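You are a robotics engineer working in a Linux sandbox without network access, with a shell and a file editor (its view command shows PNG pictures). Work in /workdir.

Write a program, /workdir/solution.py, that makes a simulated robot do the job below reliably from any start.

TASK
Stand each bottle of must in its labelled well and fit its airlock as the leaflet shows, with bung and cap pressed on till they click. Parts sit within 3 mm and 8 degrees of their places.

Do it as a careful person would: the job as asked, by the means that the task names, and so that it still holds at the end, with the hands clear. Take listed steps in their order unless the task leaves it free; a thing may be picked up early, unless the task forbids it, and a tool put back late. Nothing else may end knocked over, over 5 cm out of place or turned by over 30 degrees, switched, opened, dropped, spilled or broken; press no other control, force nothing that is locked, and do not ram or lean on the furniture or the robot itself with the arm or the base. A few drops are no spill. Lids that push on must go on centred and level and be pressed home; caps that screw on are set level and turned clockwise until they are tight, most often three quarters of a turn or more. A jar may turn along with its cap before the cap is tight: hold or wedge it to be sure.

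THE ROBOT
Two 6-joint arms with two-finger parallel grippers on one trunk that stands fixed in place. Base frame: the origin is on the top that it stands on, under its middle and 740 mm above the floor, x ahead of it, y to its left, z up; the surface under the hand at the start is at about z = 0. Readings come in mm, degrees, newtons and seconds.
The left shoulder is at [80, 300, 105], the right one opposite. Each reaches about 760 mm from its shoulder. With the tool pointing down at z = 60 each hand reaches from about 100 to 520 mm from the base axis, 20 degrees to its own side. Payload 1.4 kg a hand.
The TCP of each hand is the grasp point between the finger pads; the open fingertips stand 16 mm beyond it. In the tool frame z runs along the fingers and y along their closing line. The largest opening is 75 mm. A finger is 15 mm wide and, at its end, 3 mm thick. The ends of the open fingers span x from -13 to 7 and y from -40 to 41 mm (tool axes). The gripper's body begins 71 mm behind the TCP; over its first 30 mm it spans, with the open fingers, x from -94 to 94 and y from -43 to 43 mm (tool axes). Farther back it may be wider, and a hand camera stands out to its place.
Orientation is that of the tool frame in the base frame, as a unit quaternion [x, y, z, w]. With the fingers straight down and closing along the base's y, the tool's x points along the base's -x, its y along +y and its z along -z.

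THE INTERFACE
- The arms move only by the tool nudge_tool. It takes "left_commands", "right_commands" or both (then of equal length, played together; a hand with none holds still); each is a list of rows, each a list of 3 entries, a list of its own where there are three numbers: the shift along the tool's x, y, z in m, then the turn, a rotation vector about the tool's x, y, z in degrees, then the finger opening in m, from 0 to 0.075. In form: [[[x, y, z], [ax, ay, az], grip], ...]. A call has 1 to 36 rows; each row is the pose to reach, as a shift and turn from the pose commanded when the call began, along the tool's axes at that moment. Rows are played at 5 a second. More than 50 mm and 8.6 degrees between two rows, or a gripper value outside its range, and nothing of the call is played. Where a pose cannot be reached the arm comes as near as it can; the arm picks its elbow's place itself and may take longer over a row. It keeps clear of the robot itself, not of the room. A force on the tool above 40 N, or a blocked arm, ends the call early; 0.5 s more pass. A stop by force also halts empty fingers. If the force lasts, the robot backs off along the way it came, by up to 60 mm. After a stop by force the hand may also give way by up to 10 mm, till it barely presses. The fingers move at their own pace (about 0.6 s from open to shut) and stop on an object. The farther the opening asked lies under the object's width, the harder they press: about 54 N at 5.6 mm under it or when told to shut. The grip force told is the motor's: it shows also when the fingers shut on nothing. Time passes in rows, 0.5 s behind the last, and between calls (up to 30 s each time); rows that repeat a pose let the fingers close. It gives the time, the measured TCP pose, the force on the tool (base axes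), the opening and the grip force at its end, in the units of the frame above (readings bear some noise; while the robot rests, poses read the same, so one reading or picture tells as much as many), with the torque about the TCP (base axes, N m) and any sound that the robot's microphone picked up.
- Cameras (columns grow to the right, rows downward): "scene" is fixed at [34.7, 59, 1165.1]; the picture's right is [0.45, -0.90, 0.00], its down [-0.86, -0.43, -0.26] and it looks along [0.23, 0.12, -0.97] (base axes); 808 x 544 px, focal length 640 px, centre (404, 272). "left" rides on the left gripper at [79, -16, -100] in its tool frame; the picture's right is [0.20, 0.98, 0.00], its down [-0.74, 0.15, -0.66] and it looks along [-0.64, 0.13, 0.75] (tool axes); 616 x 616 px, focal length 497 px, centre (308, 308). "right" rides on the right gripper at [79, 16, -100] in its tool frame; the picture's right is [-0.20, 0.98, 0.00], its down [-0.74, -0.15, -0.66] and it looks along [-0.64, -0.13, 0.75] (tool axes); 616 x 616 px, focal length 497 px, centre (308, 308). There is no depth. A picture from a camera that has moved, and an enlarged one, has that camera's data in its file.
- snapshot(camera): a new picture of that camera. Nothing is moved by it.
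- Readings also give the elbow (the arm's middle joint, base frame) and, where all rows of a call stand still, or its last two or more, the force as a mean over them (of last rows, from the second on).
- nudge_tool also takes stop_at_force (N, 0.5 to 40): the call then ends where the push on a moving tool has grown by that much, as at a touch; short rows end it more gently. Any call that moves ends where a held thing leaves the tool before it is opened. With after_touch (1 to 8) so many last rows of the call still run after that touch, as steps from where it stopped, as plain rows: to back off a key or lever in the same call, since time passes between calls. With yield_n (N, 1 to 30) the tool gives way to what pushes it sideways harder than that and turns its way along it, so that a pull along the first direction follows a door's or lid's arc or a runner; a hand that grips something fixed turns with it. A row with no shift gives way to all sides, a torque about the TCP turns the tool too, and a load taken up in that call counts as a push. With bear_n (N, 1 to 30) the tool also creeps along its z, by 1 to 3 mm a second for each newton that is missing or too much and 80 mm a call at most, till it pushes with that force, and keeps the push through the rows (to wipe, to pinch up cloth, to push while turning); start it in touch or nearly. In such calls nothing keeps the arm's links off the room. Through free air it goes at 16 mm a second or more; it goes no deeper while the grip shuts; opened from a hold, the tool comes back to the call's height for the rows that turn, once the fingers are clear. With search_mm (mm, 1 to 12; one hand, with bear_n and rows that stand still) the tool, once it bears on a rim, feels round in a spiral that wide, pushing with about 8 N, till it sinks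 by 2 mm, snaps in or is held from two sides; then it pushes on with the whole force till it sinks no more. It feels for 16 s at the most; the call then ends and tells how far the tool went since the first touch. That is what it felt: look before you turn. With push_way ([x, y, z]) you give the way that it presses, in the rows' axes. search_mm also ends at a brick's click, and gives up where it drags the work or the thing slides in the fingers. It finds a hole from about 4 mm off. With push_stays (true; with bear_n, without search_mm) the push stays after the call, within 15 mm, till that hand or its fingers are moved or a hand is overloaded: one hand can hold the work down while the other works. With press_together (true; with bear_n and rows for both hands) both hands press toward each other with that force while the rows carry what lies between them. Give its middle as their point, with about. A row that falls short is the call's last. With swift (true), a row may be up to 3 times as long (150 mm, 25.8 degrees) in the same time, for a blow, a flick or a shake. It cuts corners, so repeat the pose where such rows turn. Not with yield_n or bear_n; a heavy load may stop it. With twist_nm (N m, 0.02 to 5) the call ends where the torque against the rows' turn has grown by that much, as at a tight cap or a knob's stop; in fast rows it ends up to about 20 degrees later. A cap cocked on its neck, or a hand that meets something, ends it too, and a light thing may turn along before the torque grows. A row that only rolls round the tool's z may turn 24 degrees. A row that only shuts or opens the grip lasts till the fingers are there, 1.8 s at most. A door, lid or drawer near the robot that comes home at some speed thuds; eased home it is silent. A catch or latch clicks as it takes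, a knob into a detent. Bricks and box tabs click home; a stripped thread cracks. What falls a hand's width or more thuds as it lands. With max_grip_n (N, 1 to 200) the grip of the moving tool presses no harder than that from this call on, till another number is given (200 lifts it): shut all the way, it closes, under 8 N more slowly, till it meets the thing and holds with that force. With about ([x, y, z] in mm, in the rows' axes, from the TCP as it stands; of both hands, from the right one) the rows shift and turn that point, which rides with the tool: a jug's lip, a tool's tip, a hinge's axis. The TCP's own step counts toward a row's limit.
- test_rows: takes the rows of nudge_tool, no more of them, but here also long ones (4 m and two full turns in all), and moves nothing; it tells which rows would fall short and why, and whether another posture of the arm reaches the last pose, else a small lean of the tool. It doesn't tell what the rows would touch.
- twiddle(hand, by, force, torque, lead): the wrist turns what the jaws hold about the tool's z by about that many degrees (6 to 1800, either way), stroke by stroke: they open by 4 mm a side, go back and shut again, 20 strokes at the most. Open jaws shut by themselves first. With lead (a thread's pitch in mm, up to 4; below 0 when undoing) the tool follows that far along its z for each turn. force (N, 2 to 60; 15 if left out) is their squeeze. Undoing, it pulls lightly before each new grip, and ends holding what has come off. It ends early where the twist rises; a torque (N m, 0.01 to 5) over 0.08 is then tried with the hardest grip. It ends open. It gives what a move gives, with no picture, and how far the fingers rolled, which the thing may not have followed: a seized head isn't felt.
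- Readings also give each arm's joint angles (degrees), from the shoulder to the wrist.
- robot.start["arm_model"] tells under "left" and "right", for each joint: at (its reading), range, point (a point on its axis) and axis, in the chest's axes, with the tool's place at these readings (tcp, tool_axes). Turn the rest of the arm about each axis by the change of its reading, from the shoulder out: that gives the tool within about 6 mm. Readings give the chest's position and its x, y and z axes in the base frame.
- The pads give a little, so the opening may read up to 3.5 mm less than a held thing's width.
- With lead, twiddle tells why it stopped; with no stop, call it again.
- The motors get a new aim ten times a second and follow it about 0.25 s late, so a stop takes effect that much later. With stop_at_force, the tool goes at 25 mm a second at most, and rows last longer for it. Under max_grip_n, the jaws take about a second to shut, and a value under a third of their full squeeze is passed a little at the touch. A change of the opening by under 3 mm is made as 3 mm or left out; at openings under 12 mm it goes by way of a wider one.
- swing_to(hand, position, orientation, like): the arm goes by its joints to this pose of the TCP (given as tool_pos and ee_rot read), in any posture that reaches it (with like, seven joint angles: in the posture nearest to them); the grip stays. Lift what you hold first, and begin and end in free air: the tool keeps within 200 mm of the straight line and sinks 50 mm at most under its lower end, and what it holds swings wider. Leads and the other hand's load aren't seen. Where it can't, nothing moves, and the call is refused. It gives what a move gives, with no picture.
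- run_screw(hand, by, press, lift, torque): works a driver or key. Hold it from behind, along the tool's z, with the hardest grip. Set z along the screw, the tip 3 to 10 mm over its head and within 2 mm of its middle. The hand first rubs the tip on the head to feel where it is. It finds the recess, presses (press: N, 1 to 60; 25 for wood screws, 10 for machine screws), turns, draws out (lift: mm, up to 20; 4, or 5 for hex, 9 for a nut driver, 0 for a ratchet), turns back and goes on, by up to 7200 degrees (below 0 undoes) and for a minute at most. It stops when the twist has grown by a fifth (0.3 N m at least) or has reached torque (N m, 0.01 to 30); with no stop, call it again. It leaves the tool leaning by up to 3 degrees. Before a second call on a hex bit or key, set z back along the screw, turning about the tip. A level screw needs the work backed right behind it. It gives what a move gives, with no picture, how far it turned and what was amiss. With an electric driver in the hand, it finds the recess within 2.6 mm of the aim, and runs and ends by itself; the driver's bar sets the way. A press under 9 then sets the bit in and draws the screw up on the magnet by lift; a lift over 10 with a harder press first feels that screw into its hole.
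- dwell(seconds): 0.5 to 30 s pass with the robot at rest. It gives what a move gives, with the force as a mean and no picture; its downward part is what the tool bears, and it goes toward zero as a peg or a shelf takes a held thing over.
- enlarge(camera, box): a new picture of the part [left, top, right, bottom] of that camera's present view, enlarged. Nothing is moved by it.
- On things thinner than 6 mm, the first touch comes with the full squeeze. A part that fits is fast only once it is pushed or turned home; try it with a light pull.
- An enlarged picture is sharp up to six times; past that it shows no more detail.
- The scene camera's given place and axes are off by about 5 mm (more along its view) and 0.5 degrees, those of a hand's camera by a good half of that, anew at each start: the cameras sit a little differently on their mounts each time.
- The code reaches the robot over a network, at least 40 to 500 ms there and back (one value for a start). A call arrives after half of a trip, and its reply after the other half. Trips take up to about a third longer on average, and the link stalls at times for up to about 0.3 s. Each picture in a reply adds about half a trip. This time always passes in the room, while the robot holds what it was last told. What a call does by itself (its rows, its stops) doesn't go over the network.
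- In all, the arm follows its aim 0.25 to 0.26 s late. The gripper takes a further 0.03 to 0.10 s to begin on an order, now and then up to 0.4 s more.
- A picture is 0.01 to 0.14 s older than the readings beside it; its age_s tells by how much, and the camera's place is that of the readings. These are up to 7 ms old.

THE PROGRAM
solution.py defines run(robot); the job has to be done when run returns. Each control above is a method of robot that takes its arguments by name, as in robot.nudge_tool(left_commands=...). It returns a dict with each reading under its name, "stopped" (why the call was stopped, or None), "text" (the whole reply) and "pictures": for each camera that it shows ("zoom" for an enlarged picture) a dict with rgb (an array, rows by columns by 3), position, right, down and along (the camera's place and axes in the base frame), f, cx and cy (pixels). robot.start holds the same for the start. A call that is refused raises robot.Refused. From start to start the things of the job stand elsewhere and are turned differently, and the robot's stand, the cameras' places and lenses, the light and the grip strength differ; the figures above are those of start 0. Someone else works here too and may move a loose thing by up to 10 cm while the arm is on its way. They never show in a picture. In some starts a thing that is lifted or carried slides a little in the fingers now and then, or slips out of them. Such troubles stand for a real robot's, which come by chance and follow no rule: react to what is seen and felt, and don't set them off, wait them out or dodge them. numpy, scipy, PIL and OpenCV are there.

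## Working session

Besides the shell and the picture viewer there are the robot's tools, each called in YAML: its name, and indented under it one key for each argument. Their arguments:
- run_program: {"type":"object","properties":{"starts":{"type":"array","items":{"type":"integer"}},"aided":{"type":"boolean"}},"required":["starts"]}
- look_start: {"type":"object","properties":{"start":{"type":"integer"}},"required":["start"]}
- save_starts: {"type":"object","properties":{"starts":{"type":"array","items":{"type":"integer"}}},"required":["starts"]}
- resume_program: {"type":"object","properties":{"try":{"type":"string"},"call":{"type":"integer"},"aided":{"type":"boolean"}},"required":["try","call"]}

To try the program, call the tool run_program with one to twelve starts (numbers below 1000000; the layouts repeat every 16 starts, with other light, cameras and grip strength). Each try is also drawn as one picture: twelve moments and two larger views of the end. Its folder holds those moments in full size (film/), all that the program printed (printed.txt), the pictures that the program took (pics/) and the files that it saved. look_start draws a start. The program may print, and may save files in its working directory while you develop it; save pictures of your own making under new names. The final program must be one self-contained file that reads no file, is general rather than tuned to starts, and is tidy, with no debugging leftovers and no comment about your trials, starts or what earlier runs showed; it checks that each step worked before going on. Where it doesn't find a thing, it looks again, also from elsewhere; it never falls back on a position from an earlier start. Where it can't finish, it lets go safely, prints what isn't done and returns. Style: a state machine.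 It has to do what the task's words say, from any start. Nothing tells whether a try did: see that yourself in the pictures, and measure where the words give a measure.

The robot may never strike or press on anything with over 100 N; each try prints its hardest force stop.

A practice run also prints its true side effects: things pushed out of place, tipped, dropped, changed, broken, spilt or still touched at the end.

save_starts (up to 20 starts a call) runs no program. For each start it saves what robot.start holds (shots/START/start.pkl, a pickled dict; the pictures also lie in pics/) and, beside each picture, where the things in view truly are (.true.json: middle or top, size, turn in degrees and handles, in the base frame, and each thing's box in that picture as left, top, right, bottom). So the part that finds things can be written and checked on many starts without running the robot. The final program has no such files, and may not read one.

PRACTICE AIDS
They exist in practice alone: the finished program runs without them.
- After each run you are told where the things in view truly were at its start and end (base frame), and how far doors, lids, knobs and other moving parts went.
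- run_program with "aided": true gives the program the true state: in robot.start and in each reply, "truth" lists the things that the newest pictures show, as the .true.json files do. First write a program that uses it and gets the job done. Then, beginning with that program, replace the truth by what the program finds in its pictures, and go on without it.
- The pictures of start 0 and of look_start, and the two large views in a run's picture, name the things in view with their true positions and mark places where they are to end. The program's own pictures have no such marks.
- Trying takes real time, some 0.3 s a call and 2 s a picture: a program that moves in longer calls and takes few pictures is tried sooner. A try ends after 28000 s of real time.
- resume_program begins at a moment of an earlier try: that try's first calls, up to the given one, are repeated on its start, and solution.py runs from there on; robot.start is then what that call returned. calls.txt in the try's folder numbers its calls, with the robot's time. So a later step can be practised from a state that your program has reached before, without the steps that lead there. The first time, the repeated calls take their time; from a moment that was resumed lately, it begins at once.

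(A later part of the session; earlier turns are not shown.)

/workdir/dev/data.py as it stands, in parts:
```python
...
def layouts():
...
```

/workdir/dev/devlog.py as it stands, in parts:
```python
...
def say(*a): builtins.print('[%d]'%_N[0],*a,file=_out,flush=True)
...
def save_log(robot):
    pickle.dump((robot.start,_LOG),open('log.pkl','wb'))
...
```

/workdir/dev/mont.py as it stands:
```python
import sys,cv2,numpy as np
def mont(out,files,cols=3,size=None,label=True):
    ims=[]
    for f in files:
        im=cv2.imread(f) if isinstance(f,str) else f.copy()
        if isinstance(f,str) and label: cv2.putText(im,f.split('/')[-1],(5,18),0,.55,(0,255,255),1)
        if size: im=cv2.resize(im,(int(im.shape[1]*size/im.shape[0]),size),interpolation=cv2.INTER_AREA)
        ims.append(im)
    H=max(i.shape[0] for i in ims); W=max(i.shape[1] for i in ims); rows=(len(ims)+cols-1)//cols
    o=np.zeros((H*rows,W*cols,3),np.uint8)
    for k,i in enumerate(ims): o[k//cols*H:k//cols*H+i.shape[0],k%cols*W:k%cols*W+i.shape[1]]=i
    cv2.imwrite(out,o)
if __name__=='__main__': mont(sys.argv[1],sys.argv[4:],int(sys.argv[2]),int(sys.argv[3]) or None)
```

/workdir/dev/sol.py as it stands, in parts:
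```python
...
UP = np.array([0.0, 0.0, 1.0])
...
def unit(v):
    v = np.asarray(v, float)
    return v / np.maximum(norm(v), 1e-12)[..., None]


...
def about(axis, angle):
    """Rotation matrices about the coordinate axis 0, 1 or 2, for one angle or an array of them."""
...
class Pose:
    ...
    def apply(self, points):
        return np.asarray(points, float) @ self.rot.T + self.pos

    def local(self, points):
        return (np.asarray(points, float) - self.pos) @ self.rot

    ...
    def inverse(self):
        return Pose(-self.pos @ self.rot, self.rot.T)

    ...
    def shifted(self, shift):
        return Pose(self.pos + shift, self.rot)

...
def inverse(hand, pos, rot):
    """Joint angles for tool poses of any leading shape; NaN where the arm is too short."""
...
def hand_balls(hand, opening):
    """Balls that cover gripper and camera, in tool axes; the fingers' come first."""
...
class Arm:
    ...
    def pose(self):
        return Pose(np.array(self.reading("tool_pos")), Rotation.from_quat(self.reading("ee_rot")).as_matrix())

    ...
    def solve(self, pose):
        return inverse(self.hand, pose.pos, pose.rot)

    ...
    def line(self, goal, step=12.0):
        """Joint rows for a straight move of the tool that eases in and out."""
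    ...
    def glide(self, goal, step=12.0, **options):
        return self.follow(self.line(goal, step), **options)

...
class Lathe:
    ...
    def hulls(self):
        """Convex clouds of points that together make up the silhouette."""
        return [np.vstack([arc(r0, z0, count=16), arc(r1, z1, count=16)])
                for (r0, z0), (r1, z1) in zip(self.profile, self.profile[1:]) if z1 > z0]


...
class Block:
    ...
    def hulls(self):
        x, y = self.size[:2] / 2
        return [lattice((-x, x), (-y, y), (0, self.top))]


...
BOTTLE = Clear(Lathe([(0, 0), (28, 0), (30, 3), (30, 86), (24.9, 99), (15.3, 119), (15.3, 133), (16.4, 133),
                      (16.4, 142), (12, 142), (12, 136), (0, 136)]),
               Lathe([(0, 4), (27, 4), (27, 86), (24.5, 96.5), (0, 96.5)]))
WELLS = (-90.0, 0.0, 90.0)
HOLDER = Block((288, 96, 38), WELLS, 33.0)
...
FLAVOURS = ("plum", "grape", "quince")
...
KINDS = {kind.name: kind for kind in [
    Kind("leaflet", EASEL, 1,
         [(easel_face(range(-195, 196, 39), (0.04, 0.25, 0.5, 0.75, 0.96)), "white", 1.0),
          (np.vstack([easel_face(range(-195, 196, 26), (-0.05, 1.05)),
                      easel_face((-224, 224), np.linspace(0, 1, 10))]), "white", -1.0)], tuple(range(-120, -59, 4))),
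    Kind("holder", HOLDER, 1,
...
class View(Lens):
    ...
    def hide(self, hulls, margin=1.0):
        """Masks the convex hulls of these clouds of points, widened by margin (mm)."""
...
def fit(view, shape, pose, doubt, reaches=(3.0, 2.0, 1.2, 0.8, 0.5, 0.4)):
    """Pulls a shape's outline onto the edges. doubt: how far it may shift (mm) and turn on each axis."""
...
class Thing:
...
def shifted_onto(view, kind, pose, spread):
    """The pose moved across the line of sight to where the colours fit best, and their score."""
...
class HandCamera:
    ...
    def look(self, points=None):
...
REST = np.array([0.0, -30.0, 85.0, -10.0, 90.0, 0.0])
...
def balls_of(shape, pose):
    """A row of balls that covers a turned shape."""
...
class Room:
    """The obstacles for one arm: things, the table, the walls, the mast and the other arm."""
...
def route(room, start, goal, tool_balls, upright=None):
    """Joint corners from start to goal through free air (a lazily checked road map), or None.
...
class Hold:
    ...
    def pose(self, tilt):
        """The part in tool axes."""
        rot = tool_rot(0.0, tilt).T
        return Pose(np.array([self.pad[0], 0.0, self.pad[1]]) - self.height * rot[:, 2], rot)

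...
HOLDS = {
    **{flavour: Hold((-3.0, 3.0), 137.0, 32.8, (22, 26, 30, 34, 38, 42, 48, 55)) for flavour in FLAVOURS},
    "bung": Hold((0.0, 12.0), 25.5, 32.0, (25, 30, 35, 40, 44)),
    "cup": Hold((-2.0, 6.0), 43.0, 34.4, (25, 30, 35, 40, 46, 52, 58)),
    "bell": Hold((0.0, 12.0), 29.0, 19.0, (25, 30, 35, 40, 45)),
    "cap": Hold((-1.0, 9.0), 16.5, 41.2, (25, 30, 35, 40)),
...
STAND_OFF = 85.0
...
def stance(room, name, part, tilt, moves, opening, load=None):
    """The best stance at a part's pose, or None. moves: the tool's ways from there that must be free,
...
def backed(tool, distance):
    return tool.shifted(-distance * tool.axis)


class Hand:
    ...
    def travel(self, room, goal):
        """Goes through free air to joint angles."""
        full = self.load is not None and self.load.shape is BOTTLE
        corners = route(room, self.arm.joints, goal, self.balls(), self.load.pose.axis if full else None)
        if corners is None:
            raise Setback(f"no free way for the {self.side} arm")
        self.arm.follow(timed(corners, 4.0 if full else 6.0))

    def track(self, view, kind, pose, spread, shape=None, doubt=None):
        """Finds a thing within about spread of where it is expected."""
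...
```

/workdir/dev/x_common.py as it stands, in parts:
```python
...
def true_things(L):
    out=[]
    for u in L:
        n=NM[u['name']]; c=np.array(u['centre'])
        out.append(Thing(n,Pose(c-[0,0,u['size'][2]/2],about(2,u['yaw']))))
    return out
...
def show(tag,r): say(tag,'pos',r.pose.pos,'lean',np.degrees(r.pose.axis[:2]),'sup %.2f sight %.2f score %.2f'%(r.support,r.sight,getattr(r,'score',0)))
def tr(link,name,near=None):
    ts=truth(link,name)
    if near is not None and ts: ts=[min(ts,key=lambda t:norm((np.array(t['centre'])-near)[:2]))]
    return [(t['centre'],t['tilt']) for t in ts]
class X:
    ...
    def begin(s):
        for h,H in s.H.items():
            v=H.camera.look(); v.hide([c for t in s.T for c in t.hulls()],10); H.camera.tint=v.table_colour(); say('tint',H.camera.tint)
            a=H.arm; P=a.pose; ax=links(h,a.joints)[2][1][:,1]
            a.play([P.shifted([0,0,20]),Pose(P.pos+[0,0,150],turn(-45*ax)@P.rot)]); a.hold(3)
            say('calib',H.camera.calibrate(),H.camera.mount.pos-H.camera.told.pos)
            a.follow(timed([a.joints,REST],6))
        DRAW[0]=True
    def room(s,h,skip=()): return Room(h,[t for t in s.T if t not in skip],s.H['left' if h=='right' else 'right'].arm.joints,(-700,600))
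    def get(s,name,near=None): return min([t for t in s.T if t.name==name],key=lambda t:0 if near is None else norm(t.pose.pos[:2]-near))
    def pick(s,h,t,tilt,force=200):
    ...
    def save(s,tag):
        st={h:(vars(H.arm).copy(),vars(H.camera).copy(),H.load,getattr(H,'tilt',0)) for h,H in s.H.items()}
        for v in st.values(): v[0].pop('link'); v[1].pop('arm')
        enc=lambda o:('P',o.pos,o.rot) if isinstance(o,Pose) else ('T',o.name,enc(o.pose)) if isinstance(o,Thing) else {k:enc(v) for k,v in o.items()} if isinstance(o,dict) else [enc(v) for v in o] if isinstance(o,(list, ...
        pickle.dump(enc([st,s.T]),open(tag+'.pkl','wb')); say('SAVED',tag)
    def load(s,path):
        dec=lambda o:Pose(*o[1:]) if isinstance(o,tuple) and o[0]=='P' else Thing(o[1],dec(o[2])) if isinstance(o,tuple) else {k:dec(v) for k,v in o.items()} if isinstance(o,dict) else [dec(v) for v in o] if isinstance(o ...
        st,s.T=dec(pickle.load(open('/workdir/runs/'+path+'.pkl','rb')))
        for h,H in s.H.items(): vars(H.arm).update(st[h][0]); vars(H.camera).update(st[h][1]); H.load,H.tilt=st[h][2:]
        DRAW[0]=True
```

```bash
cd /workdir && cat src/70_plan.py src/75_grasp.py src/80_hand.py
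```

```text
# ---------------------------------------------------------------------------------------------
# Finding room for the arms
# ---------------------------------------------------------------------------------------------

REST = np.array([0.0, -30.0, 85.0, -10.0, 90.0, 0.0])
MAST = beads([0, 0, 20, 55], [-60, 0, 700, 40], 14)
TRANSIT_GAP = 28.0


def base_balls(hand):
    return beads([*arm_root(hand)[:2], 25, 42], [*arm_root(hand), 48], 3)


def balls_of(shape, pose):
    """A row of balls that covers a turned shape."""
    if shape is BOTTLE:
        balls = np.vstack([beads([0, 0, 22, 36], [0, 0, 80, 34], 3), [[0, 0, 128, 20]]])
    else:
        end = min(shape.top / 2, 0.8 * shape.radius)
        balls = beads([0, 0, end, 1.1 * shape.radius], [0, 0, shape.top - end, 1.1 * shape.radius], 3)
    return np.hstack([pose.apply(balls[:, :3]), balls[:, 3:]])


class Room:
    """The obstacles for one arm: things, the table, the walls, the mast and the other arm."""

    def __init__(self, hand, things, other_joints, sides):
        self.hand, self.sides = hand, sides
        other = "left" if hand == "right" else "right"
        centres, radii = body_balls(other, other_joints, hand_balls(other, WIDE_OPEN)[::3])
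        self.balls = np.vstack([MAST, base_balls(other), np.column_stack([centres, radii + 4])])
        self.blocks = [thing for thing in things if isinstance(thing.shape, Block)]
        posts = [[0.0, 0.0, 50.0, 40.0]]
        for thing in things:
            if thing.shape is RACK:
                posts += [[*thing.pose.apply([x, 0, 0])[:2], 13, 30] for x in (-70, 0, 70)]
            elif thing in self.blocks:
                continue
            elif thing.lying:
                posts += [[x, y, r, z + r] for x, y, z, r in balls_of(thing.shape, thing.pose)]
            elif thing.shape is BOTTLE:
                posts += [[*thing.middle[:2], r, thing.pose.pos[2] + top] for r, top in ((30, 102), (17, 142))]
            else:
                posts.append([*thing.middle[:2], thing.shape.radius, thing.pose.pos[2] + thing.shape.top])
        self.posts = np.array(posts, float)

    def distances(self, centres):
        """From each point to the nearest obstacle other than the table."""
        x, y, z = (centres[..., k, None].astype(np.float32) for k in range(3))
        px, py, radius, top = self.posts.T.astype(np.float32)
        out, up = np.hypot(x - px, y - py) - radius, z - top
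        nearest = np.where(np.minimum(out, up) > 0, np.hypot(out, up), np.maximum(out, up)).min(-1)
        bx, by, bz, radius = self.balls.T.astype(np.float32)
        nearest = np.minimum(nearest, (np.sqrt((x - bx) ** 2 + (y - by) ** 2 + (z - bz) ** 2) - radius).min(-1))
        for thing in self.blocks:
            local = thing.pose.local(centres)
            over = abs(local) - thing.shape.size * [0.5, 0.5, 1.0]
            distance = norm(np.maximum(over, 0)) + np.minimum(over.max(-1), 0)
            if thing.shape is EASEL:
                foot, top = easel_face([0], (0, 1))
                distance = np.maximum(distance, (local - foot) @ np.cross([1, 0, 0], unit(top - foot)))
            nearest = np.minimum(nearest, distance)
        return np.minimum(nearest, np.minimum(self.sides[1] - centres[..., 1], centres[..., 1] - self.sides[0]))

    def gap(self, q, tool_balls, low=False):
        """The least gap round an arm for joint angles (..., 6); low lets fingers and load near the table."""
        centres, radii = body_balls(self.hand, q, tool_balls)
        floor = centres[..., 2] - radii + 4
        if low:
            floor[..., :FINGER_BALLS] += 22 * (tool_balls[:FINGER_BALLS, 2] > -25)
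            floor[..., HAND_BALLS:len(tool_balls)] = np.inf
        gaps = np.minimum(self.distances(centres) - radii, floor).min(-1)
        count, upper = len(tool_balls), slice(len(tool_balls), len(tool_balls) + 5)
        base = base_balls(self.hand)
        own = np.concatenate([np.broadcast_to(base[:, :3], centres.shape[:-2] + (3, 3)), centres[..., upper, :]], -2)
        apart = norm(centres[..., :count, None, :] - own[..., None, :, :]) - radii[:count, None]
        return np.minimum(gaps, (apart - np.concatenate([base[:, 3], radii[upper]])).min((-1, -2)))


def wrist_offset(hand, q):
    """How far ahead of the arm's first axis its wrist lies; the arm is hard to steer near zero."""
    pivot, wrist = links(hand, q)[2]
    ahead = about(2, -SIDE[hand] * q[..., 0])[..., 0]
    return ((pivot + WRIST * wrist[..., 2] - arm_root(hand)) * ahead).sum(-1)


def usable(hand, q, room=3.0):
    return (joint_room(q) > room) & (np.nan_to_num(wrist_offset(hand, q)) > 65)


def between(start, goal, step=3.0):
    return np.linspace(start, goal, int(abs(goal - start).max() / step) + 2)


def route(room, start, goal, tool_balls, upright=None):
    """Joint corners from start to goal through free air (a lazily checked road map), or None.
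    upright: a direction in tool axes that has to keep pointing up."""
    hand, random = room.hand, np.random.default_rng(0)
    ends = [forward(hand, q) for q in (start, goal)]
    end_gaps = [room.gap(q, tool_balls) for q in (start, goal)]

    def free(q):
        pos, rot = links(hand, q)[3]
        wanted = np.min([np.minimum(gap - 3 + 0.2 * norm(pos - end.pos), TRANSIT_GAP)
                         for end, gap in zip(ends, end_gaps)], 0)
        fine = (room.gap(q, tool_balls) > wanted) & (wrist_offset(hand, q) > 55)
        return fine if upright is None else fine & ((rot @ upright)[:, 2] > np.cos(np.radians(14)))

    count = 500
    bearing, far = random.uniform(-110, 110, count), random.uniform(170, 520, count)
    spots = arm_root(hand) + (level(bearing) * far).T + UP * random.uniform(60, 330, (count, 1))
    if upright is None:
        turns = tool_rot(bearing + random.normal(0, 15, count), random.uniform(25, 90, count))
    else:
        turns = tool_rot(bearing + random.normal(0, 20, count), np.degrees(np.arctan2(-upright[0], -upright[2])))
    nodes = [inverse(hand, spots, turns)]
    for end in ends:
        inward = unit((arm_root(hand) - end.pos) * [1, 1, 0])
        moves = lattice((-40, 0, 40, 90), [0], (30, 60, 100, 150, 200))
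        nodes.insert(0, inverse(hand, end.pos + moves[:, :1] * inward + moves * UP, np.tile(end.rot, (len(moves), 1, 1))))
    nodes = np.vstack(nodes)
    nodes = nodes[usable(hand, nodes)]
    nodes = np.vstack([start, goal, nodes[free(nodes)][:160]])
    lengths = norm((nodes[:, None] - nodes) * [1.5, 1.2, 1, 0.6, 0.5, 0.3]) + 8
    checked = set()
    for _ in range(600):
        total, previous = dijkstra(lengths, indices=1, return_predecessors=True)
        if np.isinf(total[0]):
            return None
        path = [0]
        while path[-1] != 1:
            path.append(previous[path[-1]])
        for a, b in zip(path, path[1:]):
            if (a, b) not in checked and not free(between(nodes[a], nodes[b])).all():
                lengths[a, b] = lengths[b, a] = 0.0
                break
            checked.add((a, b))
        else:
            return nodes[path]
    return None


def timed(corners, speed):
    """Rows along the corners that ease in and out at each; speed is in degrees a row."""
    rows = []
    for start, goal in zip(corners, corners[1:]):
        count = int(1.3 * (abs(goal - start) * [1.2, 1.2, 1.2, 0.8, 0.7, 0.7]).max() / speed) + 2
        share = np.arange(1, count + 1) / count
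        rows += list(start + (share - 0.6 * np.sin(2 * np.pi * share) / (2 * np.pi))[:, None] * (goal - start))
    return np.array(rows)


# ---------------------------------------------------------------------------------------------
# Choosing how to take and set down a thing
# ---------------------------------------------------------------------------------------------

@dataclass(frozen=True)
class Hold:
    """How a part is held: the point on the pads (tool x, z), the height on the part's axis that lies
    there, the part's width, and the angles between fingers and axis that serve."""
    pad: tuple
    height: float
    width: float
    tilts: tuple

    def pose(self, tilt):
        """The part in tool axes."""
        rot = tool_rot(0.0, tilt).T
        return Pose(np.array([self.pad[0], 0.0, self.pad[1]]) - self.height * rot[:, 2], rot)

    @property
    def opening(self):
        return min(self.width + 26.0, WIDE_OPEN)


HOLDS = {
    **{flavour: Hold((-3.0, 3.0), 137.0, 32.8, (22, 26, 30, 34, 38, 42, 48, 55)) for flavour in FLAVOURS},
    "bung": Hold((0.0, 12.0), 25.5, 32.0, (25, 30, 35, 40, 44)),
    "cup": Hold((-2.0, 6.0), 43.0, 34.4, (25, 30, 35, 40, 46, 52, 58)),
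    "bell": Hold((0.0, 12.0), 29.0, 19.0, (25, 30, 35, 40, 45)),
    "cap": Hold((-1.0, 9.0), 16.5, 41.2, (25, 30, 35, 40)),
}
LYING_TILTS = (66, 72, 78, 84, 90, 96)
SPINS = np.arange(-180.0, 180.0, 7.5)
STAND_OFF = 85.0


@dataclass
class Stance:
    """A way for a hand to meet a part: the tool's pose when it holds the part there."""
    hand: str
    tilt: float
    tool: Pose
    cost: float


def stance(room, name, part, tilt, moves, opening, load=None):
    """The best stance at a part's pose, or None. moves: the tool's ways from there that must be free,
    each as (up, back on the level, back along the fingers)."""
    hand, grip = room.hand, HOLDS[name].pose(tilt).inverse()
    spun = part.rot @ about(2, SPINS)
    pos, rot = part.pos + spun @ grip.pos, spun @ grip.rot
    moves = np.array(moves, float)
    shifts = (moves[:, :1, None] * UP + moves[:, 1:2, None] * unit(rot[..., 0] * [1, 1, 0] * -np.sign(rot[:, 2:, 2]))
              - moves[:, 2:, None] * rot[..., 2])
    q = inverse(hand, pos + shifts, np.broadcast_to(rot, shifts.shape + (3,)))
    fine = usable(hand, q, 5.0).all(0) & (abs(rot[:, 2, 1]) < 0.15) & (rot[:, 2, 2] < 0.3)
    if not fine.any():
        return None
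    q, pos, rot = q[:, fine], pos[fine], rot[fine]
    balls = hand_balls(hand, opening)
    gap = room.gap(q, balls if load is None else np.vstack([balls, load]), low=True).min(0)
    cost = ((np.maximum(22 - gap, 0) / 5) ** 2 + (np.maximum(16 - joint_room(q).min(0), 0) / 6) ** 2
            + ((q[0, :, 4] - 90) / 30) ** 2 + (q[0, :, 5] / 60) ** 2 + (np.maximum(35 - q[0, :, 2] / 2, 0) / 10) ** 2)
    best = np.where(gap > 2, cost, np.inf).argmin()
    return Stance(hand, tilt, Pose(pos[best], rot[best]), cost[best]) if gap[best] > 2 else None


# ---------------------------------------------------------------------------------------------
# A hand that steers by its camera
# ---------------------------------------------------------------------------------------------

def surroundings(shape, pose, margin):
    """Points that frame a shape with some room round it."""
    cloud = pose.apply(np.vstack(shape.hulls()))
    return np.vstack([cloud + margin * way for way in np.vstack([np.eye(3), -np.eye(3)])])


def carried_to(tool, held, goal):
    """The tool pose nearest in turn to tool that puts a held thing (in tool axes) on goal's axis and foot."""
    rot = aligning((tool @ held).axis, goal.axis) @ tool.rot
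    return Pose(goal.pos - rot @ held.pos, rot)


def backed(tool, distance):
    return tool.shifted(-distance * tool.axis)


class Hand:
    def __init__(self, link, side):
        self.side = side
        self.arm = Arm(link, side)
        self.camera = HandCamera(self.arm)
        self.load = None

    def balls(self):
        balls = hand_balls(self.side, self.arm.opening)
        return balls if self.load is None else np.vstack([balls, balls_of(self.load.shape, self.load.pose)])

    def travel(self, room, goal):
        """Goes through free air to joint angles."""
        full = self.load is not None and self.load.shape is BOTTLE
        corners = route(room, self.arm.joints, goal, self.balls(), self.load.pose.axis if full else None)
        if corners is None:
            raise Setback(f"no free way for the {self.side} arm")
        self.arm.follow(timed(corners, 4.0 if full else 6.0))

    def track(self, view, kind, pose, spread, shape=None, doubt=None):
        """Finds a thing within about spread of where it is expected."""
        pose, score = shifted_onto(view, kind, pose, spread)
        doubt = doubt or [6, 6, 6, 3, 3, 3]
        reaches = (4.0, 3.0) * (spread > 8) + (2.0, 1.4, 1.0, 0.7, 0.5, 0.4)
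        result = fit(view, shape or kind.shape, pose, doubt, reaches)
        result.score = score
        return result

    def sight(self, kind, pose, spread):
        return self.track(self.camera.look(surroundings(kind.shape, pose, spread + 2)), kind, pose, spread)
```

```bash
cd /workdir && cat dev/devlog.py dev/x_common.py dev/x1.py dev/build.py; cat dev/layouts.json | head -c 1500
```

```text
# ---- development logging ----
import sys, pickle, builtins, time as _time
sys.path.insert(0,'/workdir/dev')
np.set_printoptions(precision=2,suppress=True,linewidth=170)
_LOG=[]; _out=open('dev.txt','w'); _N=[0]
def say(*a): builtins.print('[%d]'%_N[0],*a,file=_out,flush=True)
_call=Link.call
def _logged(self,control,**k):
    _N[0]+=1
    try: r=_call(self,control,**k)
    except Exception as e: say('EXC',control,repr(e)); raise
    d=dict(r)
    if 'pictures' in d: d['pictures']={c:{**p,'rgb':cv2.imencode('.png',p['rgb'])[1] if KEEP_PICS else None} for c,p in d['pictures'].items()}
    _LOG.append((_N[0],control,k,d))
    if 'left_tool_pos' in r:
        extra=[l for l in r['text'].split('\n') if not l.startswith(('left_','right_','chest','time_s','left joints','right joints','head pan'))]
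        if extra or r['stopped']: say('   text:',r['stopped'],extra)
    return r
KEEP_PICS=True
Link.call=_logged
def save_log(robot):
    pickle.dump((robot.start,_LOG),open('log.pkl','wb'))
def truth(link,name=None):
    for n,c,k,r in _LOG[::-1]:
        if 'truth' in r: return [t for t in r['truth'] if name is None or name in t['name']]
    return [t for t in link.robot.start.get('truth',[]) if name is None or name in t['name']]
# ---- experiment helpers ----
NM={'bottle holder':'holder','airlock holder':'rack','leaflet':'leaflet','rubber bung':'bung','airlock cup':'cup','airlock bell':'bell','airlock cap':'cap','plum must bottle':'plum','grape must bottle':'grape','quince must bottle':'quince'}
import json,os
def true_things(L):
    out=[]
    for u in L:
        n=NM[u['name']]; c=np.array(u['centre'])
        out.append(Thing(n,Pose(c-[0,0,u['size'][2]/2],about(2,u['yaw']))))
    return out
_fit=fit; _K=[0]; DRAW=[False]; _last=[None,None]
def fit(view,shape,pose,*a,**k):
    r=_fit(view,shape,pose,*a,**k)
    if DRAW[0] and hasattr(view,'tool'):
        if _last[0] is not view.rgb:
            im=np.clip(view.rgb[...,::-1]*1.25,0,255).astype(np.uint8); _last[:]=view.rgb,im; _K[0]=0
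        im=_last[1]
        cs,_=cv2.findContours(view.hidden,cv2.RETR_LIST,cv2.CHAIN_APPROX_NONE); cv2.drawContours(im,cs,-1,(255,0,255),1)
        px=traced(view,shape,r.pose,max(6/view.scale(r.pose.pos),.3))[1]
        for p in px[view.shows(px)]: cv2.circle(im,tuple(np.round(p*8).astype(int).tolist()),9,(0,255,0),-1,cv2.LINE_AA,3)
        _K[0]+=1; o=im[::-1,::-1].copy(); cv2.putText(o,'%d s%.2f'%(_N[0],r.support),(5,20),0,.7,(0,255,255),2); os.makedirs('fit',exist_ok=True); cv2.imwrite('fit/%04d.jpg'%_N[0],o)
    return r
def show(tag,r): say(tag,'pos',r.pose.pos,'lean',np.degrees(r.pose.axis[:2]),'sup %.2f sight %.2f score %.2f'%(r.support,r.sight,getattr(r,'score',0)))
def tr(link,name,near=None):
    ts=truth(link,name)
    if near is not None and ts: ts=[min(ts,key=lambda t:norm((np.array(t['centre'])-near)[:2]))]
    return [(t['centre'],t['tilt']) for t in ts]
class X:
    def __init__(s,robot,layout):
        s.robot=robot; s.L=Link(robot); s.H={h:Hand(s.L,h) for h in SIDE}
        s.T=true_things(json.load(open('/workdir/dev/layouts.json'))[str(layout)])
    def begin(s):
        for h,H in s.H.items():
            v=H.camera.look(); v.hide([c for t in s.T for c in t.hulls()],10); H.camera.tint=v.table_colour(); say('tint',H.camera.tint)
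            a=H.arm; P=a.pose; ax=links(h,a.joints)[2][1][:,1]
            a.play([P.shifted([0,0,20]),Pose(P.pos+[0,0,150],turn(-45*ax)@P.rot)]); a.hold(3)
            say('calib',H.camera.calibrate(),H.camera.mount.pos-H.camera.told.pos)
            a.follow(timed([a.joints,REST],6))
        DRAW[0]=True
    def room(s,h,skip=()): return Room(h,[t for t in s.T if t not in skip],s.H['left' if h=='right' else 'right'].arm.joints,(-700,600))
    def get(s,name,near=None): return min([t for t in s.T if t.name==name],key=lambda t:0 if near is None else norm(t.pose.pos[:2]-near))
    def pick(s,h,t,tilt,force=200):
        H=s.H[h]; a=H.arm; hold=HOLDS[t.name]; kind=KINDS[t.name]; g=hold.pose(tilt)
        st=stance(s.room(h,[t]),t.name,t.pose,tilt,[(0,0,0),(0,0,40),(0,0,STAND_OFF),(50,0,0)],hold.opening)
        a.grip=hold.opening; H.travel(s.room(h),a.solve(backed(st.tool,STAND_OFF)))
        r=H.sight(kind,t.pose,25); show('standoff',r)
        for d in (30,0,0,0):
            goal=carried_to(st.tool,g,r.pose); a.glide(backed(goal,d)); r=H.sight(kind,r.pose,5); show('d%d'%d,r)
            e=a.pose.local(r.pose.along(hold.height))-g.along(hold.height); say('  err in tool',e,'ang',angle_between((a.pose@g).axis,r.pose.axis))
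            if d==0 and norm(e)<2: break
        a.set_grip(0,max_grip_n=force); a.hold(4); say('shut',a.opening,a.reading('grasp_force'))
        r=H.sight(kind,r.pose,4); show('shut',r); held=a.pose.inverse()@r.pose; say('  held',held.along(hold.height),np.degrees(held.axis),'nominal',g.along(hold.height),np.degrees(g.axis))
        a.load_changed(); a.glide(a.pose.shifted([0,0,50]))
        r=H.sight(kind,a.pose@held,4); show('lifted',r); held=a.pose.inverse()@r.pose; say('  held',held.along(hold.height),np.degrees(held.axis),a.opening,tr(s.L,t.name,t.pose.pos))
        s.T.remove(t); H.load=Thing(t.name,held); H.tilt=tilt
    def save(s,tag):
        st={h:(vars(H.arm).copy(),vars(H.camera).copy(),H.load,getattr(H,'tilt',0)) for h,H in s.H.items()}
        for v in st.values(): v[0].pop('link'); v[1].pop('arm')
        enc=lambda o:('P',o.pos,o.rot) if isinstance(o,Pose) else ('T',o.name,enc(o.pose)) if isinstance(o,Thing) else {k:enc(v) for k,v in o.items()} if isinstance(o,dict) else [enc(v) for v in o] if isinstance(o,(list,tuple)) else o
        pickle.dump(enc([st,s.T]),open(tag+'.pkl','wb')); say('SAVED',tag)
    def load(s,path):
        dec=lambda o:Pose(*o[1:]) if isinstance(o,tuple) and o[0]=='P' else Thing(o[1],dec(o[2])) if isinstance(o,tuple) else {k:dec(v) for k,v in o.items()} if isinstance(o,dict) else [dec(v) for v in o] if isinstance(o,list) else o
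        st,s.T=dec(pickle.load(open('/workdir/runs/'+path+'.pkl','rb')))
        for h,H in s.H.items(): vars(H.arm).update(st[h][0]); vars(H.camera).update(st[h][1]); H.load,H.tilt=st[h][2:]
        DRAW[0]=True
def run(robot):
  x=X(robot,12); 
  try:
    x.begin(); h='left'; H=x.H[h]; a=H.arm; hol=x.get('holder')
    b=x.get('plum'); x.pick(h,b,30); x.save('held')
    well=Pose(hol.pose.apply([-90,0,8]))
    st=stance(x.room(h,[hol]),'plum',well,30,[(0,0,0),(55,0,0),(55,90,0),(0,0,50)],59); say(st.tool.pos,a.solve(st.tool))
    back=unit(st.tool.rot[:,0]*[1,1,0]); P=hol.pose
    for k,d in enumerate((90,45,0)):
        goal=st.tool.shifted(55*UP+d*back)
        H.travel(x.room(h),a.solve(goal)) if k==0 else a.glide(goal)
        v=H.camera.look(); r=H.track(v,KINDS['plum'],v.tool@H.load.pose,5); show('bottle',r); say('  in tool',(v.tool.inverse()@r.pose).pos)
        v.hide(Thing('plum',r.pose).hulls(),1)
        if k==0: P,sc=shifted_onto(v,KINDS['holder'],P,25)
        f=fit(v,HOLDER,P,[10,10,10,4,4,4],(6,4,3,2,1.4,1,.7,.5)); show('holder',f); P=f.pose
        say('  bottle in holder',P.local(r.pose.pos),'truth',tr(x.L,'plum'))
    x.save('over')
  finally: save_log(robot)
import glob,sys
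def build(tail=None,out='/workdir/solution.py'):
    s=''.join(open(f).read() for f in sorted(glob.glob('/workdir/src/*.py')))
    if tail: s+='\n\n'+''.join(open('/workdir/dev/'+t).read()+'\n' for t in tail)
    open(out,'w').write(s.rstrip()+'\n')
if __name__=='__main__':
    build(None,'/workdir/dev/sol.py'); build(sys.argv[1:] or None)
{"0": [{"name": "bottle holder", "centre": [294.0, 241.0, 19.0], "size": [288.0, 96.0, 38.0], "yaw": 76.0, "tilt": 0}, {"name": "plum must bottle", "centre": [368.0, -8.0, 71.0], "size": [60.0, 60.0, 142.0], "yaw": -62.0, "tilt": 0}, {"name": "airlock cup", "centre": [169.0, -84.0, 32.0], "size": [34.0, 34.0, 64.0], "yaw": 111.0, "tilt": 0}, {"name": "airlock bell", "centre": [215.0, 55.0, 17.0], "size": [19.0, 19.0, 33.0], "yaw": 24.0, "tilt": 0}, {"name": "grape must bottle", "centre": [486.0, 436.0, 71.0], "size": [60.0, 60.0, 142.0], "yaw": 124.0, "tilt": 0}, {"name": "airlock cup", "centre": [323.0, -251.0, 32.0], "size": [34.0, 34.0, 64.0], "yaw": 118.0, "tilt": 0}, {"name": "airlock bell", "centre": [392.0, -212.0, 17.0], "size": [19.0, 19.0, 33.0], "yaw": 153.0, "tilt": 0}, {"name": "quince must bottle", "centre": [308.0, 494.0, 71.0], "size": [60.0, 60.0, 142.0], "yaw": -150.0, "tilt": 0}, {"name": "airlock cup", "centre": [540.0, -229.0, 17.0], "size": [34.0, 34.0, 64.0], "yaw": -141.0, "tilt": 90}, {"name": "airlock bell", "centre": [524.0, -177.0, 17.0], "size": [19.0, 19.0, 33.0], "yaw": 77.0, "tilt": 0}, {"name": "rubber bung", "centre": [470.0, 218.0, 14.0], "size": [32.0, 32.0, 28.0], "yaw": 75.0, "tilt": 0}, {"name": "airlock cap", "centre": [261.0, -76.0, 12.0], "size": [41.0, 41.0, 24.0], "yaw": -95.0, "tilt": 0}, {"name": "rubber bung", "centre": [155.0, 445.0, 14.0], "size": [32.0, 32.0, 28.0], "yaw": 136.0, "tilt":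 0}, {"name": "airlock cap", "centre": [
```

View /workdir/start0/pics/000_scene.png

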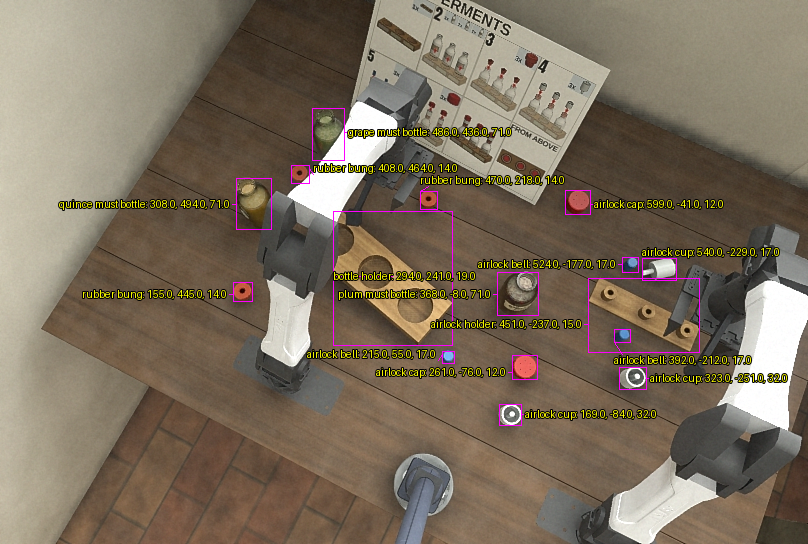

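```bash
cd /workdir && cat > dev/maps.py <<'E'
import sys; sys.path.insert(0,'dev')
from sol import *
import json
LAY=json.load(open('dev/layouts.json'))
col={'plum':(120,0,120),'grape':(0,140,0),'quince':(0,170,220),'bung':(0,90,255),'cup':(90,90,90),'bell':(255,0,0),'cap':(0,0,255)}
ims=[]
for k in range(16):
    S=.36; im=np.full((300,470,3),255,np.uint8)
    P=lambda p:(int(235-p[1]*S),int(290-p[0]*S))
    for u in LAY[str(k)]:
        c=np.array(u['centre']); n=u['name']
        if 'holder' in n or 'leaflet' in n:
            R=about(2,u['yaw']); h=np.array(u['size'])/2
            pts=[P(c+R@(h*[a,b,0])) for a,b in((1,1),(1,-1),(-1,-1),(-1,1))]
            cv2.polylines(im,[np.array(pts)],True,(0,0,0),1)
            if 'bottle' in n:
                for x,f in zip(WELLS,FLAVOURS): cv2.circle(im,P(c+R@[x,0,0]),int(33*S),col[f],1)
                cv2.line(im,pts[1],pts[2],(0,0,255),2)
        else:
            f=[x for x in col if x in n][0]; cv2.circle(im,P(c),int(u['size'][0]/2*S),col[f],-1)
            if u['tilt']>45: cv2.circle(im,P(c),14,(0,0,0),1)
    for y in(300,-300): cv2.circle(im,P([60,y]),15,(0,0,0),2); cv2.circle(im,P([60,y]),int(450*S),(200,200,200),1)
    cv2.putText(im,str(k),(5,25),0,.8,(0,0,0),2); cv2.rectangle(im,(0,0),(469,299),(0,0,0)); ims.append(im)
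cv2.imwrite('v/a.png',np.vstack([np.hstack(ims[i:i+4]) for i in range(0,16,4)]))
E
python3 dev/build.py; python3 dev/maps.py
```

```text
(no output)
```

View /workdir/v/a.png

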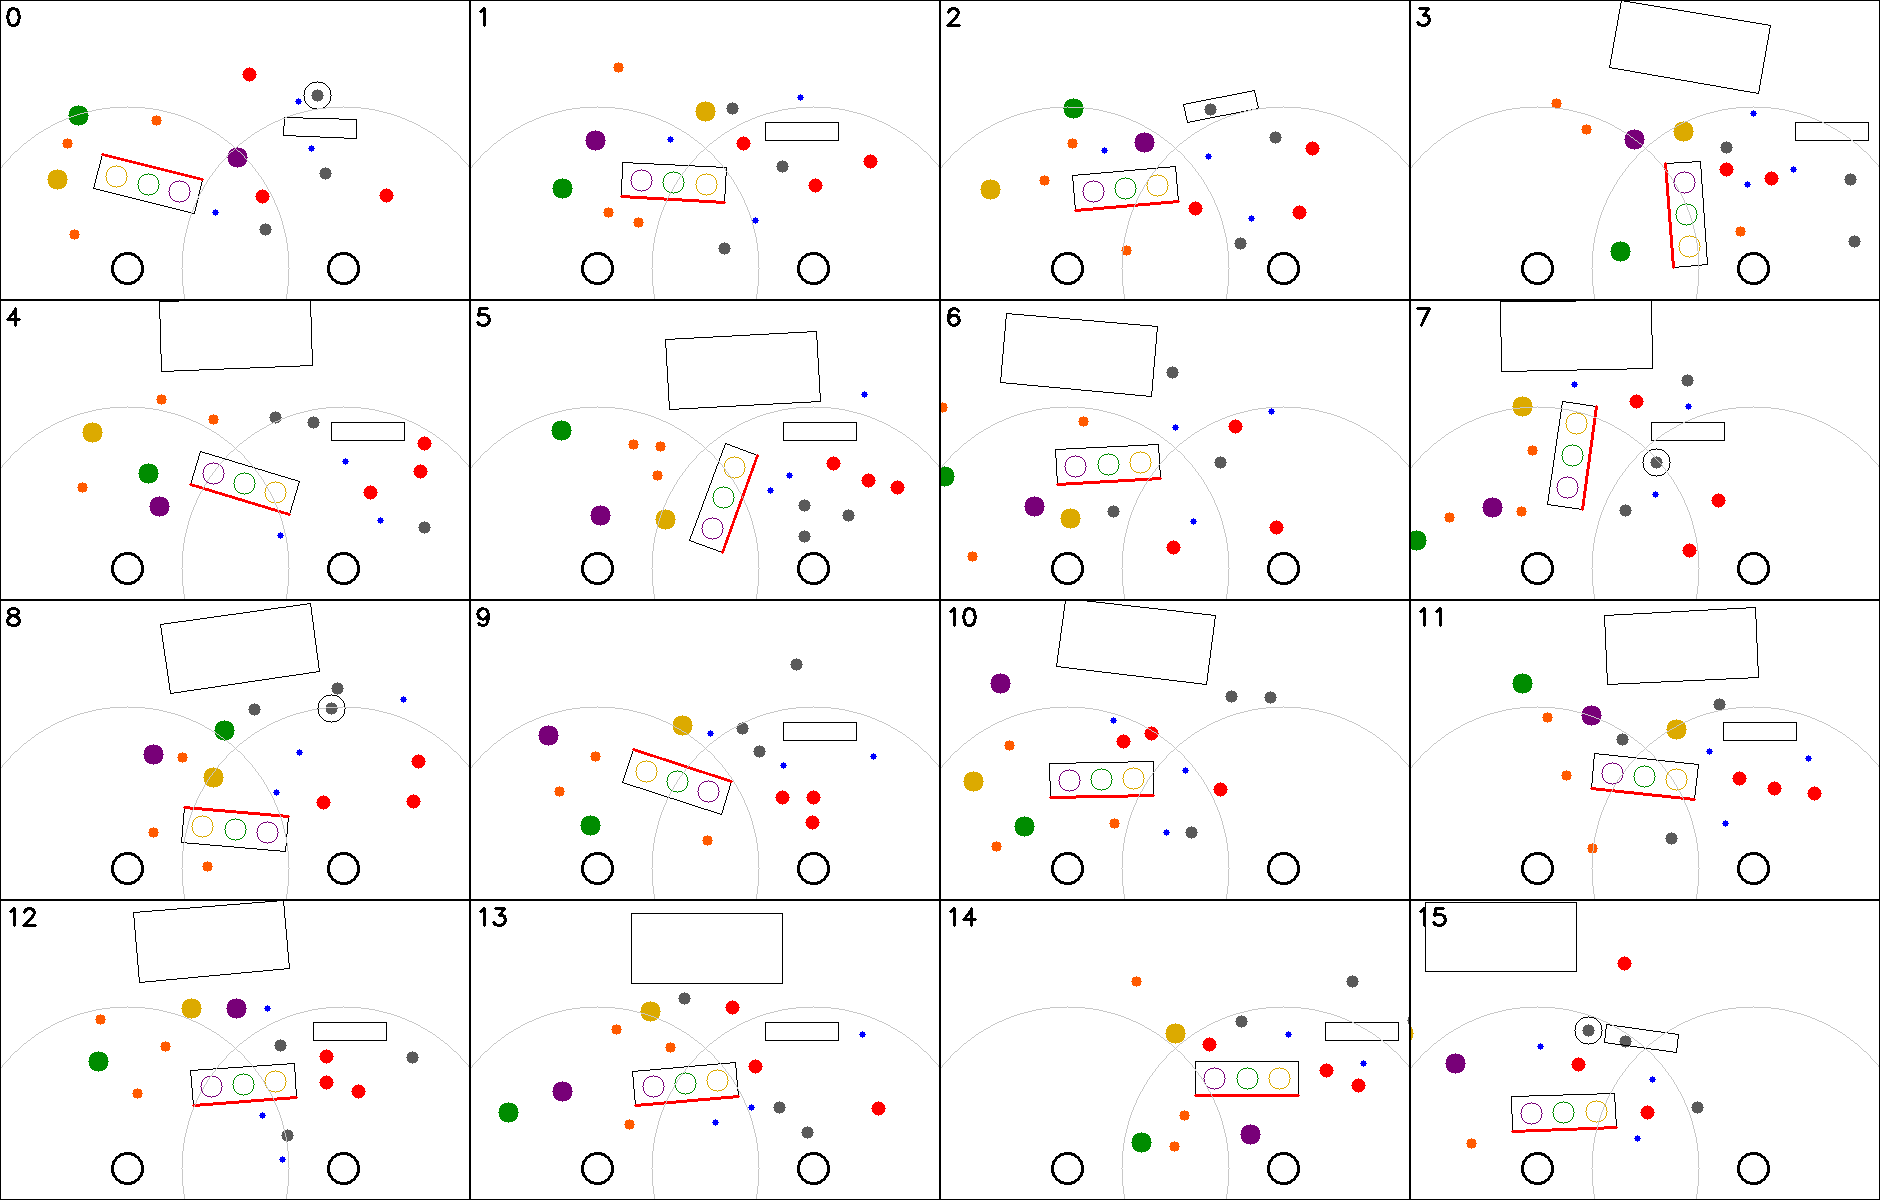

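```bash
cd /workdir && cat > dev/x1.py <<'E'
def run(robot):
  x=X(robot,12); 
  try:
    x.begin(); h='left'; H=x.H[h]; a=H.arm; hol=x.get('holder')
    b=x.get('grape'); x.pick(h,b,34); x.save('held')
    well=Pose(hol.pose.apply([0,0,8]))
    st=stance(x.room(h,[hol]),'grape',well,34,[(0,0,0),(55,0,0),(55,90,0),(0,0,50)],59); say(st.tool.pos,a.solve(st.tool))
    back=unit(st.tool.rot[:,0]*[1,1,0]); P=hol.pose
    for k,d in enumerate((90,45,0)):
        goal=st.tool.shifted(55*UP+d*back)
        H.travel(x.room(h),a.solve(goal)) if k==0 else a.glide(goal)
        v=H.camera.look(); r=H.track(v,KINDS['grape'],v.tool@H.load.pose,5); show('bottle',r); say('  in tool',(v.tool.inverse()@r.pose).pos)
        v.hide(Thing('grape',r.pose).hulls(),1)
        if k==0: P,sc=shifted_onto(v,KINDS['holder'],P,25)
        f=fit(v,HOLDER,P,[10,10,10,4,4,4],(6,4,3,2,1.4,1,.7,.5)); show('holder',f); P=f.pose
        say('  bottle in holder',P.local(r.pose.pos),'truth',tr(x.L,'grape'))
    x.save('over')
  finally: save_log(robot)
E
cat > /tmp/chk.py <<'E'
import sys; sys.path.insert(0,'dev')
from sol import *
import json
exec(open('dev/x_common.py').read().split('_fit=fit')[0])
T=true_things(json.load(open('dev/layouts.json'))['12'])
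for t in T: print(t.name,t.pose.pos)
b=[t for t in T if t.name=='grape'][0]; hol=[t for t in T if t.name=='holder'][0]
R=lambda skip:Room('left',[t for t in T if t not in skip],REST,(-700,600))
st=stance(R([b]),'grape',b.pose,34,[(0,0,0),(0,0,40),(0,0,STAND_OFF),(50,0,0)],59); print(st)
q0=inverse('left',backed(st.tool,85).pos,st.tool.rot); print(q0)
import time; t=time.time(); print(route(R([]),REST,q0,hand_balls('left',59)),time.time()-t)
s2=stance(R([b,hol]),'grape',Pose(hol.pose.apply([0,0,8])),34,[(0,0,0),(55,0,0),(55,90,0),(0,0,50)],59); print(s2)
g=HOLDS['grape'].pose(34)
q1=inverse('left',st.tool.pos+50*UP,st.tool.rot); q2=inverse('left',s2.tool.pos+55*UP+90*unit(s2.tool.rot[:,0]*[1,1,0]),s2.tool.rot)
t=time.time(); print(route(R([b]),q1,q2,np.vstack([hand_balls('left',32),balls_of(BOTTLE,g)]),g.axis),time.time()-t)
E
python3 /tmp/chk.py && python3 dev/build.py devlog.py x_common.py x1.py
```

```text
holder [294. -24.   0.]
plum [503.  -3.   0.]
cup [ 152. -146.    0.]
bell [208.  -76.    0.5]
grape [356. 378.   0.]
cup [ 401. -127.    0.]
bell [  86.  -133.     0.5]
quince [504. 122.   0.]
cup [ 367. -494.    0.]
bell [ 5.04e+02 -9.10e+01  5.00e-01]
bung [399. 192.   0.]
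cap [ 275. -342.    0.]
bung [473. 375.   0.]
cap [ 371. -253.    0.]
bung [267. 270.   0.]
cap [ 300. -253.    0.]
rack [ 440. -320.    0.]
leaflet [6.92e+02 6.50e+01 5.00e-01]
Stance(hand='left', tilt=34, tool=Pose(pos=array([351.96796382, 376.95724454, 137.80953401]), rot=array([[-0.80263077, -0.25038   ,  0.54138129],
       [-0.20757443,  0.96814764,  0.14001072],
       [-0.5591929 ,  0.        , -0.82903757]])), cost=np.float64(5.773290805557299e-05))
[-14.90610576 -22.61937122 107.07093705  61.54910138  89.77290985
  -0.3366787 ]
[[  0.         -30.          85.         -10.          90.
    0.        ]
 [-14.90610576 -22.61937122 107.07093705  61.54910138  89.77290985
   -0.3366787 ]] 0.04345202445983887
Stance(hand='left', tilt=34, tool=Pose(pos=array([291.46469649, -20.69592814, 145.80953401]), rot=array([[-0.5046861 ,  0.79335334,  0.34041507],
       [ 0.65771973,  0.60876143, -0.44363756],
       [-0.5591929 ,  0.        , -0.82903757]])), cost=np.float64(0.0020669876047395034))
[[-14.82747376 -13.8353177  106.09542612  53.74032543  89.81687968
   -0.27148898]
 [ 18.04185507 -16.32629884  92.47503784  69.9227291   87.65159406
   -3.48575587]
 [ 55.16727152 -12.42586909 101.99593846  56.45871697  91.49114897
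    2.21176779]] 0.03984522819519043
```

run_program:
  starts: [12]
  aided: true

```text
start 12: the program ran to its end; ended at 50 s after 31 calls; force stops 0; side effects: must grape is still touched; picture: runs/013_start12/film.png
truly, at the start (base frame, mm): bottle holder middle [294.0, -24.0, 19.0], turned -86.0 degrees; plum must bottle middle [503.0, -3.0, 71.0], turned -56.0 degrees; airlock cup middle [152.0, -146.0, 32.0], turned -50.0 degrees; airlock bell middle [208.0, -76.0, 17.0], turned 70.0 degrees; grape must bottle middle [356.0, 378.0, 71.0], turned -38.0 degrees; airlock cup middle [401.0, -127.0, 32.0], turned 142.0 degrees; airlock bell middle [86.0, -133.0, 17.0], turned 155.0 degrees; quince must bottle middle [504.0, 122.0, 71.0], turned -76.0 degrees; airlock cup middle [367.0, -494.0, 32.0], turned 54.0 degrees; airlock bell middle [504.0, -91.0, 17.0], turned -157.0 degrees; rubber bung middle [399.0, 192.0, 14.0], turned -83.0 degrees; rubber bung middle [473.0, 375.0, 14.0], turned 66.0 degrees; airlock cap middle [371.0, -253.0, 12.0], turned -117.0 degrees; rubber bung middle [267.0, 270.0, 14.0], turned 118.0 degrees; airlock cap middle [300.0, -253.0, 12.0], turned 105.0 degrees; airlock holder middle [440.0, -320.0, 15.0], turned -90.0 degrees
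truly, at the end (base frame, mm): bottle holder middle [294.0, -24.0, 19.0], turned -86.0 degrees; plum must bottle middle [503.0, -3.0, 71.0], turned -56.0 degrees; airlock cup middle [152.0, -146.0, 32.0], turned -50.0 degrees; airlock bell middle [208.0, -76.0, 17.0], turned 70.0 degrees; grape must bottle middle [287.0, -22.0, 130.0], turned -105.0 degrees; airlock cup middle [401.0, -127.0, 32.0], turned 142.0 degrees; airlock bell middle [86.0, -133.0, 17.0], turned 155.0 degrees; quince must bottle middle [504.0, 122.0, 71.0], turned -76.0 degrees; airlock cup middle [367.0, -494.0, 32.0], turned 54.0 degrees; airlock bell middle [504.0, -91.0, 17.0], turned -157.0 degrees; rubber bung middle [399.0, 192.0, 14.0], turned -83.0 degrees; airlock cap middle [275.0, -342.0, 12.0], turned -100.0 degrees; rubber bung middle [473.0, 375.0, 14.0], turned 66.0 degrees; airlock cap middle [371.0, -253.0, 12.0], turned -117.0 degrees; airlock cap middle [300.0, -253.0, 12.0], turned 105.0 degrees; airlock holder middle [440.0, -320.0, 15.0], turned -90.0 degrees
```

```bash
cd /workdir && d=runs/013_start12; cat $d/dev.txt; python3 dev/mont.py v/a.png 4 480 $d/fit/*.jpg
```

```text
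[1] tint [143.76 113.1   88.25]
[4] calib True [-0.18 -0.56  1.85]
[6] tint [139.85 113.15  89.92]
[9] calib True [-0.89  0.46 -1.08]
[12] standoff pos [354.87 385.73   0.38] lean [ 1.25 -1.96] sup 0.49 sight 0.64 score 0.79
[14] d30 pos [355.19 384.96   0.04] lean [ 1.12 -1.96] sup 0.51 sight 0.64 score 0.80
[14]   err in tool [ 3.18 -1.45 32.48] ang 0.2832386473729493
[16] d0 pos [354.01 383.27   0.86] lean [ 1.23 -1.69] sup 0.50 sight 0.67 score 0.82
[16]   err in tool [ 1.57 -1.4  -0.64] ang 0.45378142981187375
[18] d0 pos [353.78 383.53   1.21] lean [ 1.2  -1.59] sup 0.54 sight 0.70 score 0.84
[18]   err in tool [-1.67  1.3   0.26] ang 0.47277726450425733
[20] d0 pos [352.83 382.45   1.59] lean [ 1.51 -1.23] sup 0.55 sight 0.68 score 0.86
[20]   err in tool [ 0.41 -0.47 -0.86] ang 0.5829530453080575
[22] shut 32.5 57.9
[23] shut pos [353.07 383.11   1.54] lean [ 1.39 -1.26] sup 0.52 sight 0.61 score 0.88
[23]   held [-2.66  0.22  2.27] [-32.28   0.25 -47.33] nominal [-3.  0.  3.] [-32.04   0.   -47.5 ]
[25] lifted pos [334.18 378.07  36.12] lean [ 4.94 -0.27] sup 0.55 sight 0.61 score 0.80
[25]   held [-2.61  0.43  2.52] [-32.28   0.38 -47.34] 32.5 [([340.0, 375.0, 105.0], 4)]
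[25] SAVED held
[25] [291.46 -20.7  145.81] [54.46  5.52 97.81 42.68 91.1   1.62]
[27] bottle pos [236.81  49.76  63.23] lean [ 0.36 -0.59] sup 0.57 sight 0.61 score 0.48
[27]   in tool [ 74.42   0.2  117.15]
[27] holder pos [298.59 -17.96  -0.32] lean [ 0.17 -2.6 ] sup 0.65 sight 0.28 score 0.00
[27]   bottle in holder [-74.34 -57.34  60.22] truth [([233.0, 50.0, 132.0], 2)]
[29] bottle pos [263.51  13.68  61.09] lean [ 0.08 -0.49] sup 0.56 sight 0.61 score 0.49
[29]   in tool [ 74.35   0.47 117.35]
[29] holder pos [298.1  -17.57   0.99] lean [ 0.6  -3.55] sup 0.42 sight 0.19 score 0.00
[29]   bottle in holder [-37.14 -32.83  57.68] truth [([259.0, 15.0, 130.0], 1)]
[31] bottle pos [288.41 -21.22  65.7 ] lean [ 0.97 -1.78] sup 0.37 sight 0.59 score 0.51
[31]   in tool [ 75.49  -0.01 112.  ]
[31] holder pos [298.1  -17.57   0.99] lean [ 0.6  -3.55] sup 0.00 sight 0.06 score 0.00
[31]   bottle in holder [ -1.04 -10.31  64.7 ] truth [([287.0, -22.0, 130.0], 1)]
[31] SAVED over
```

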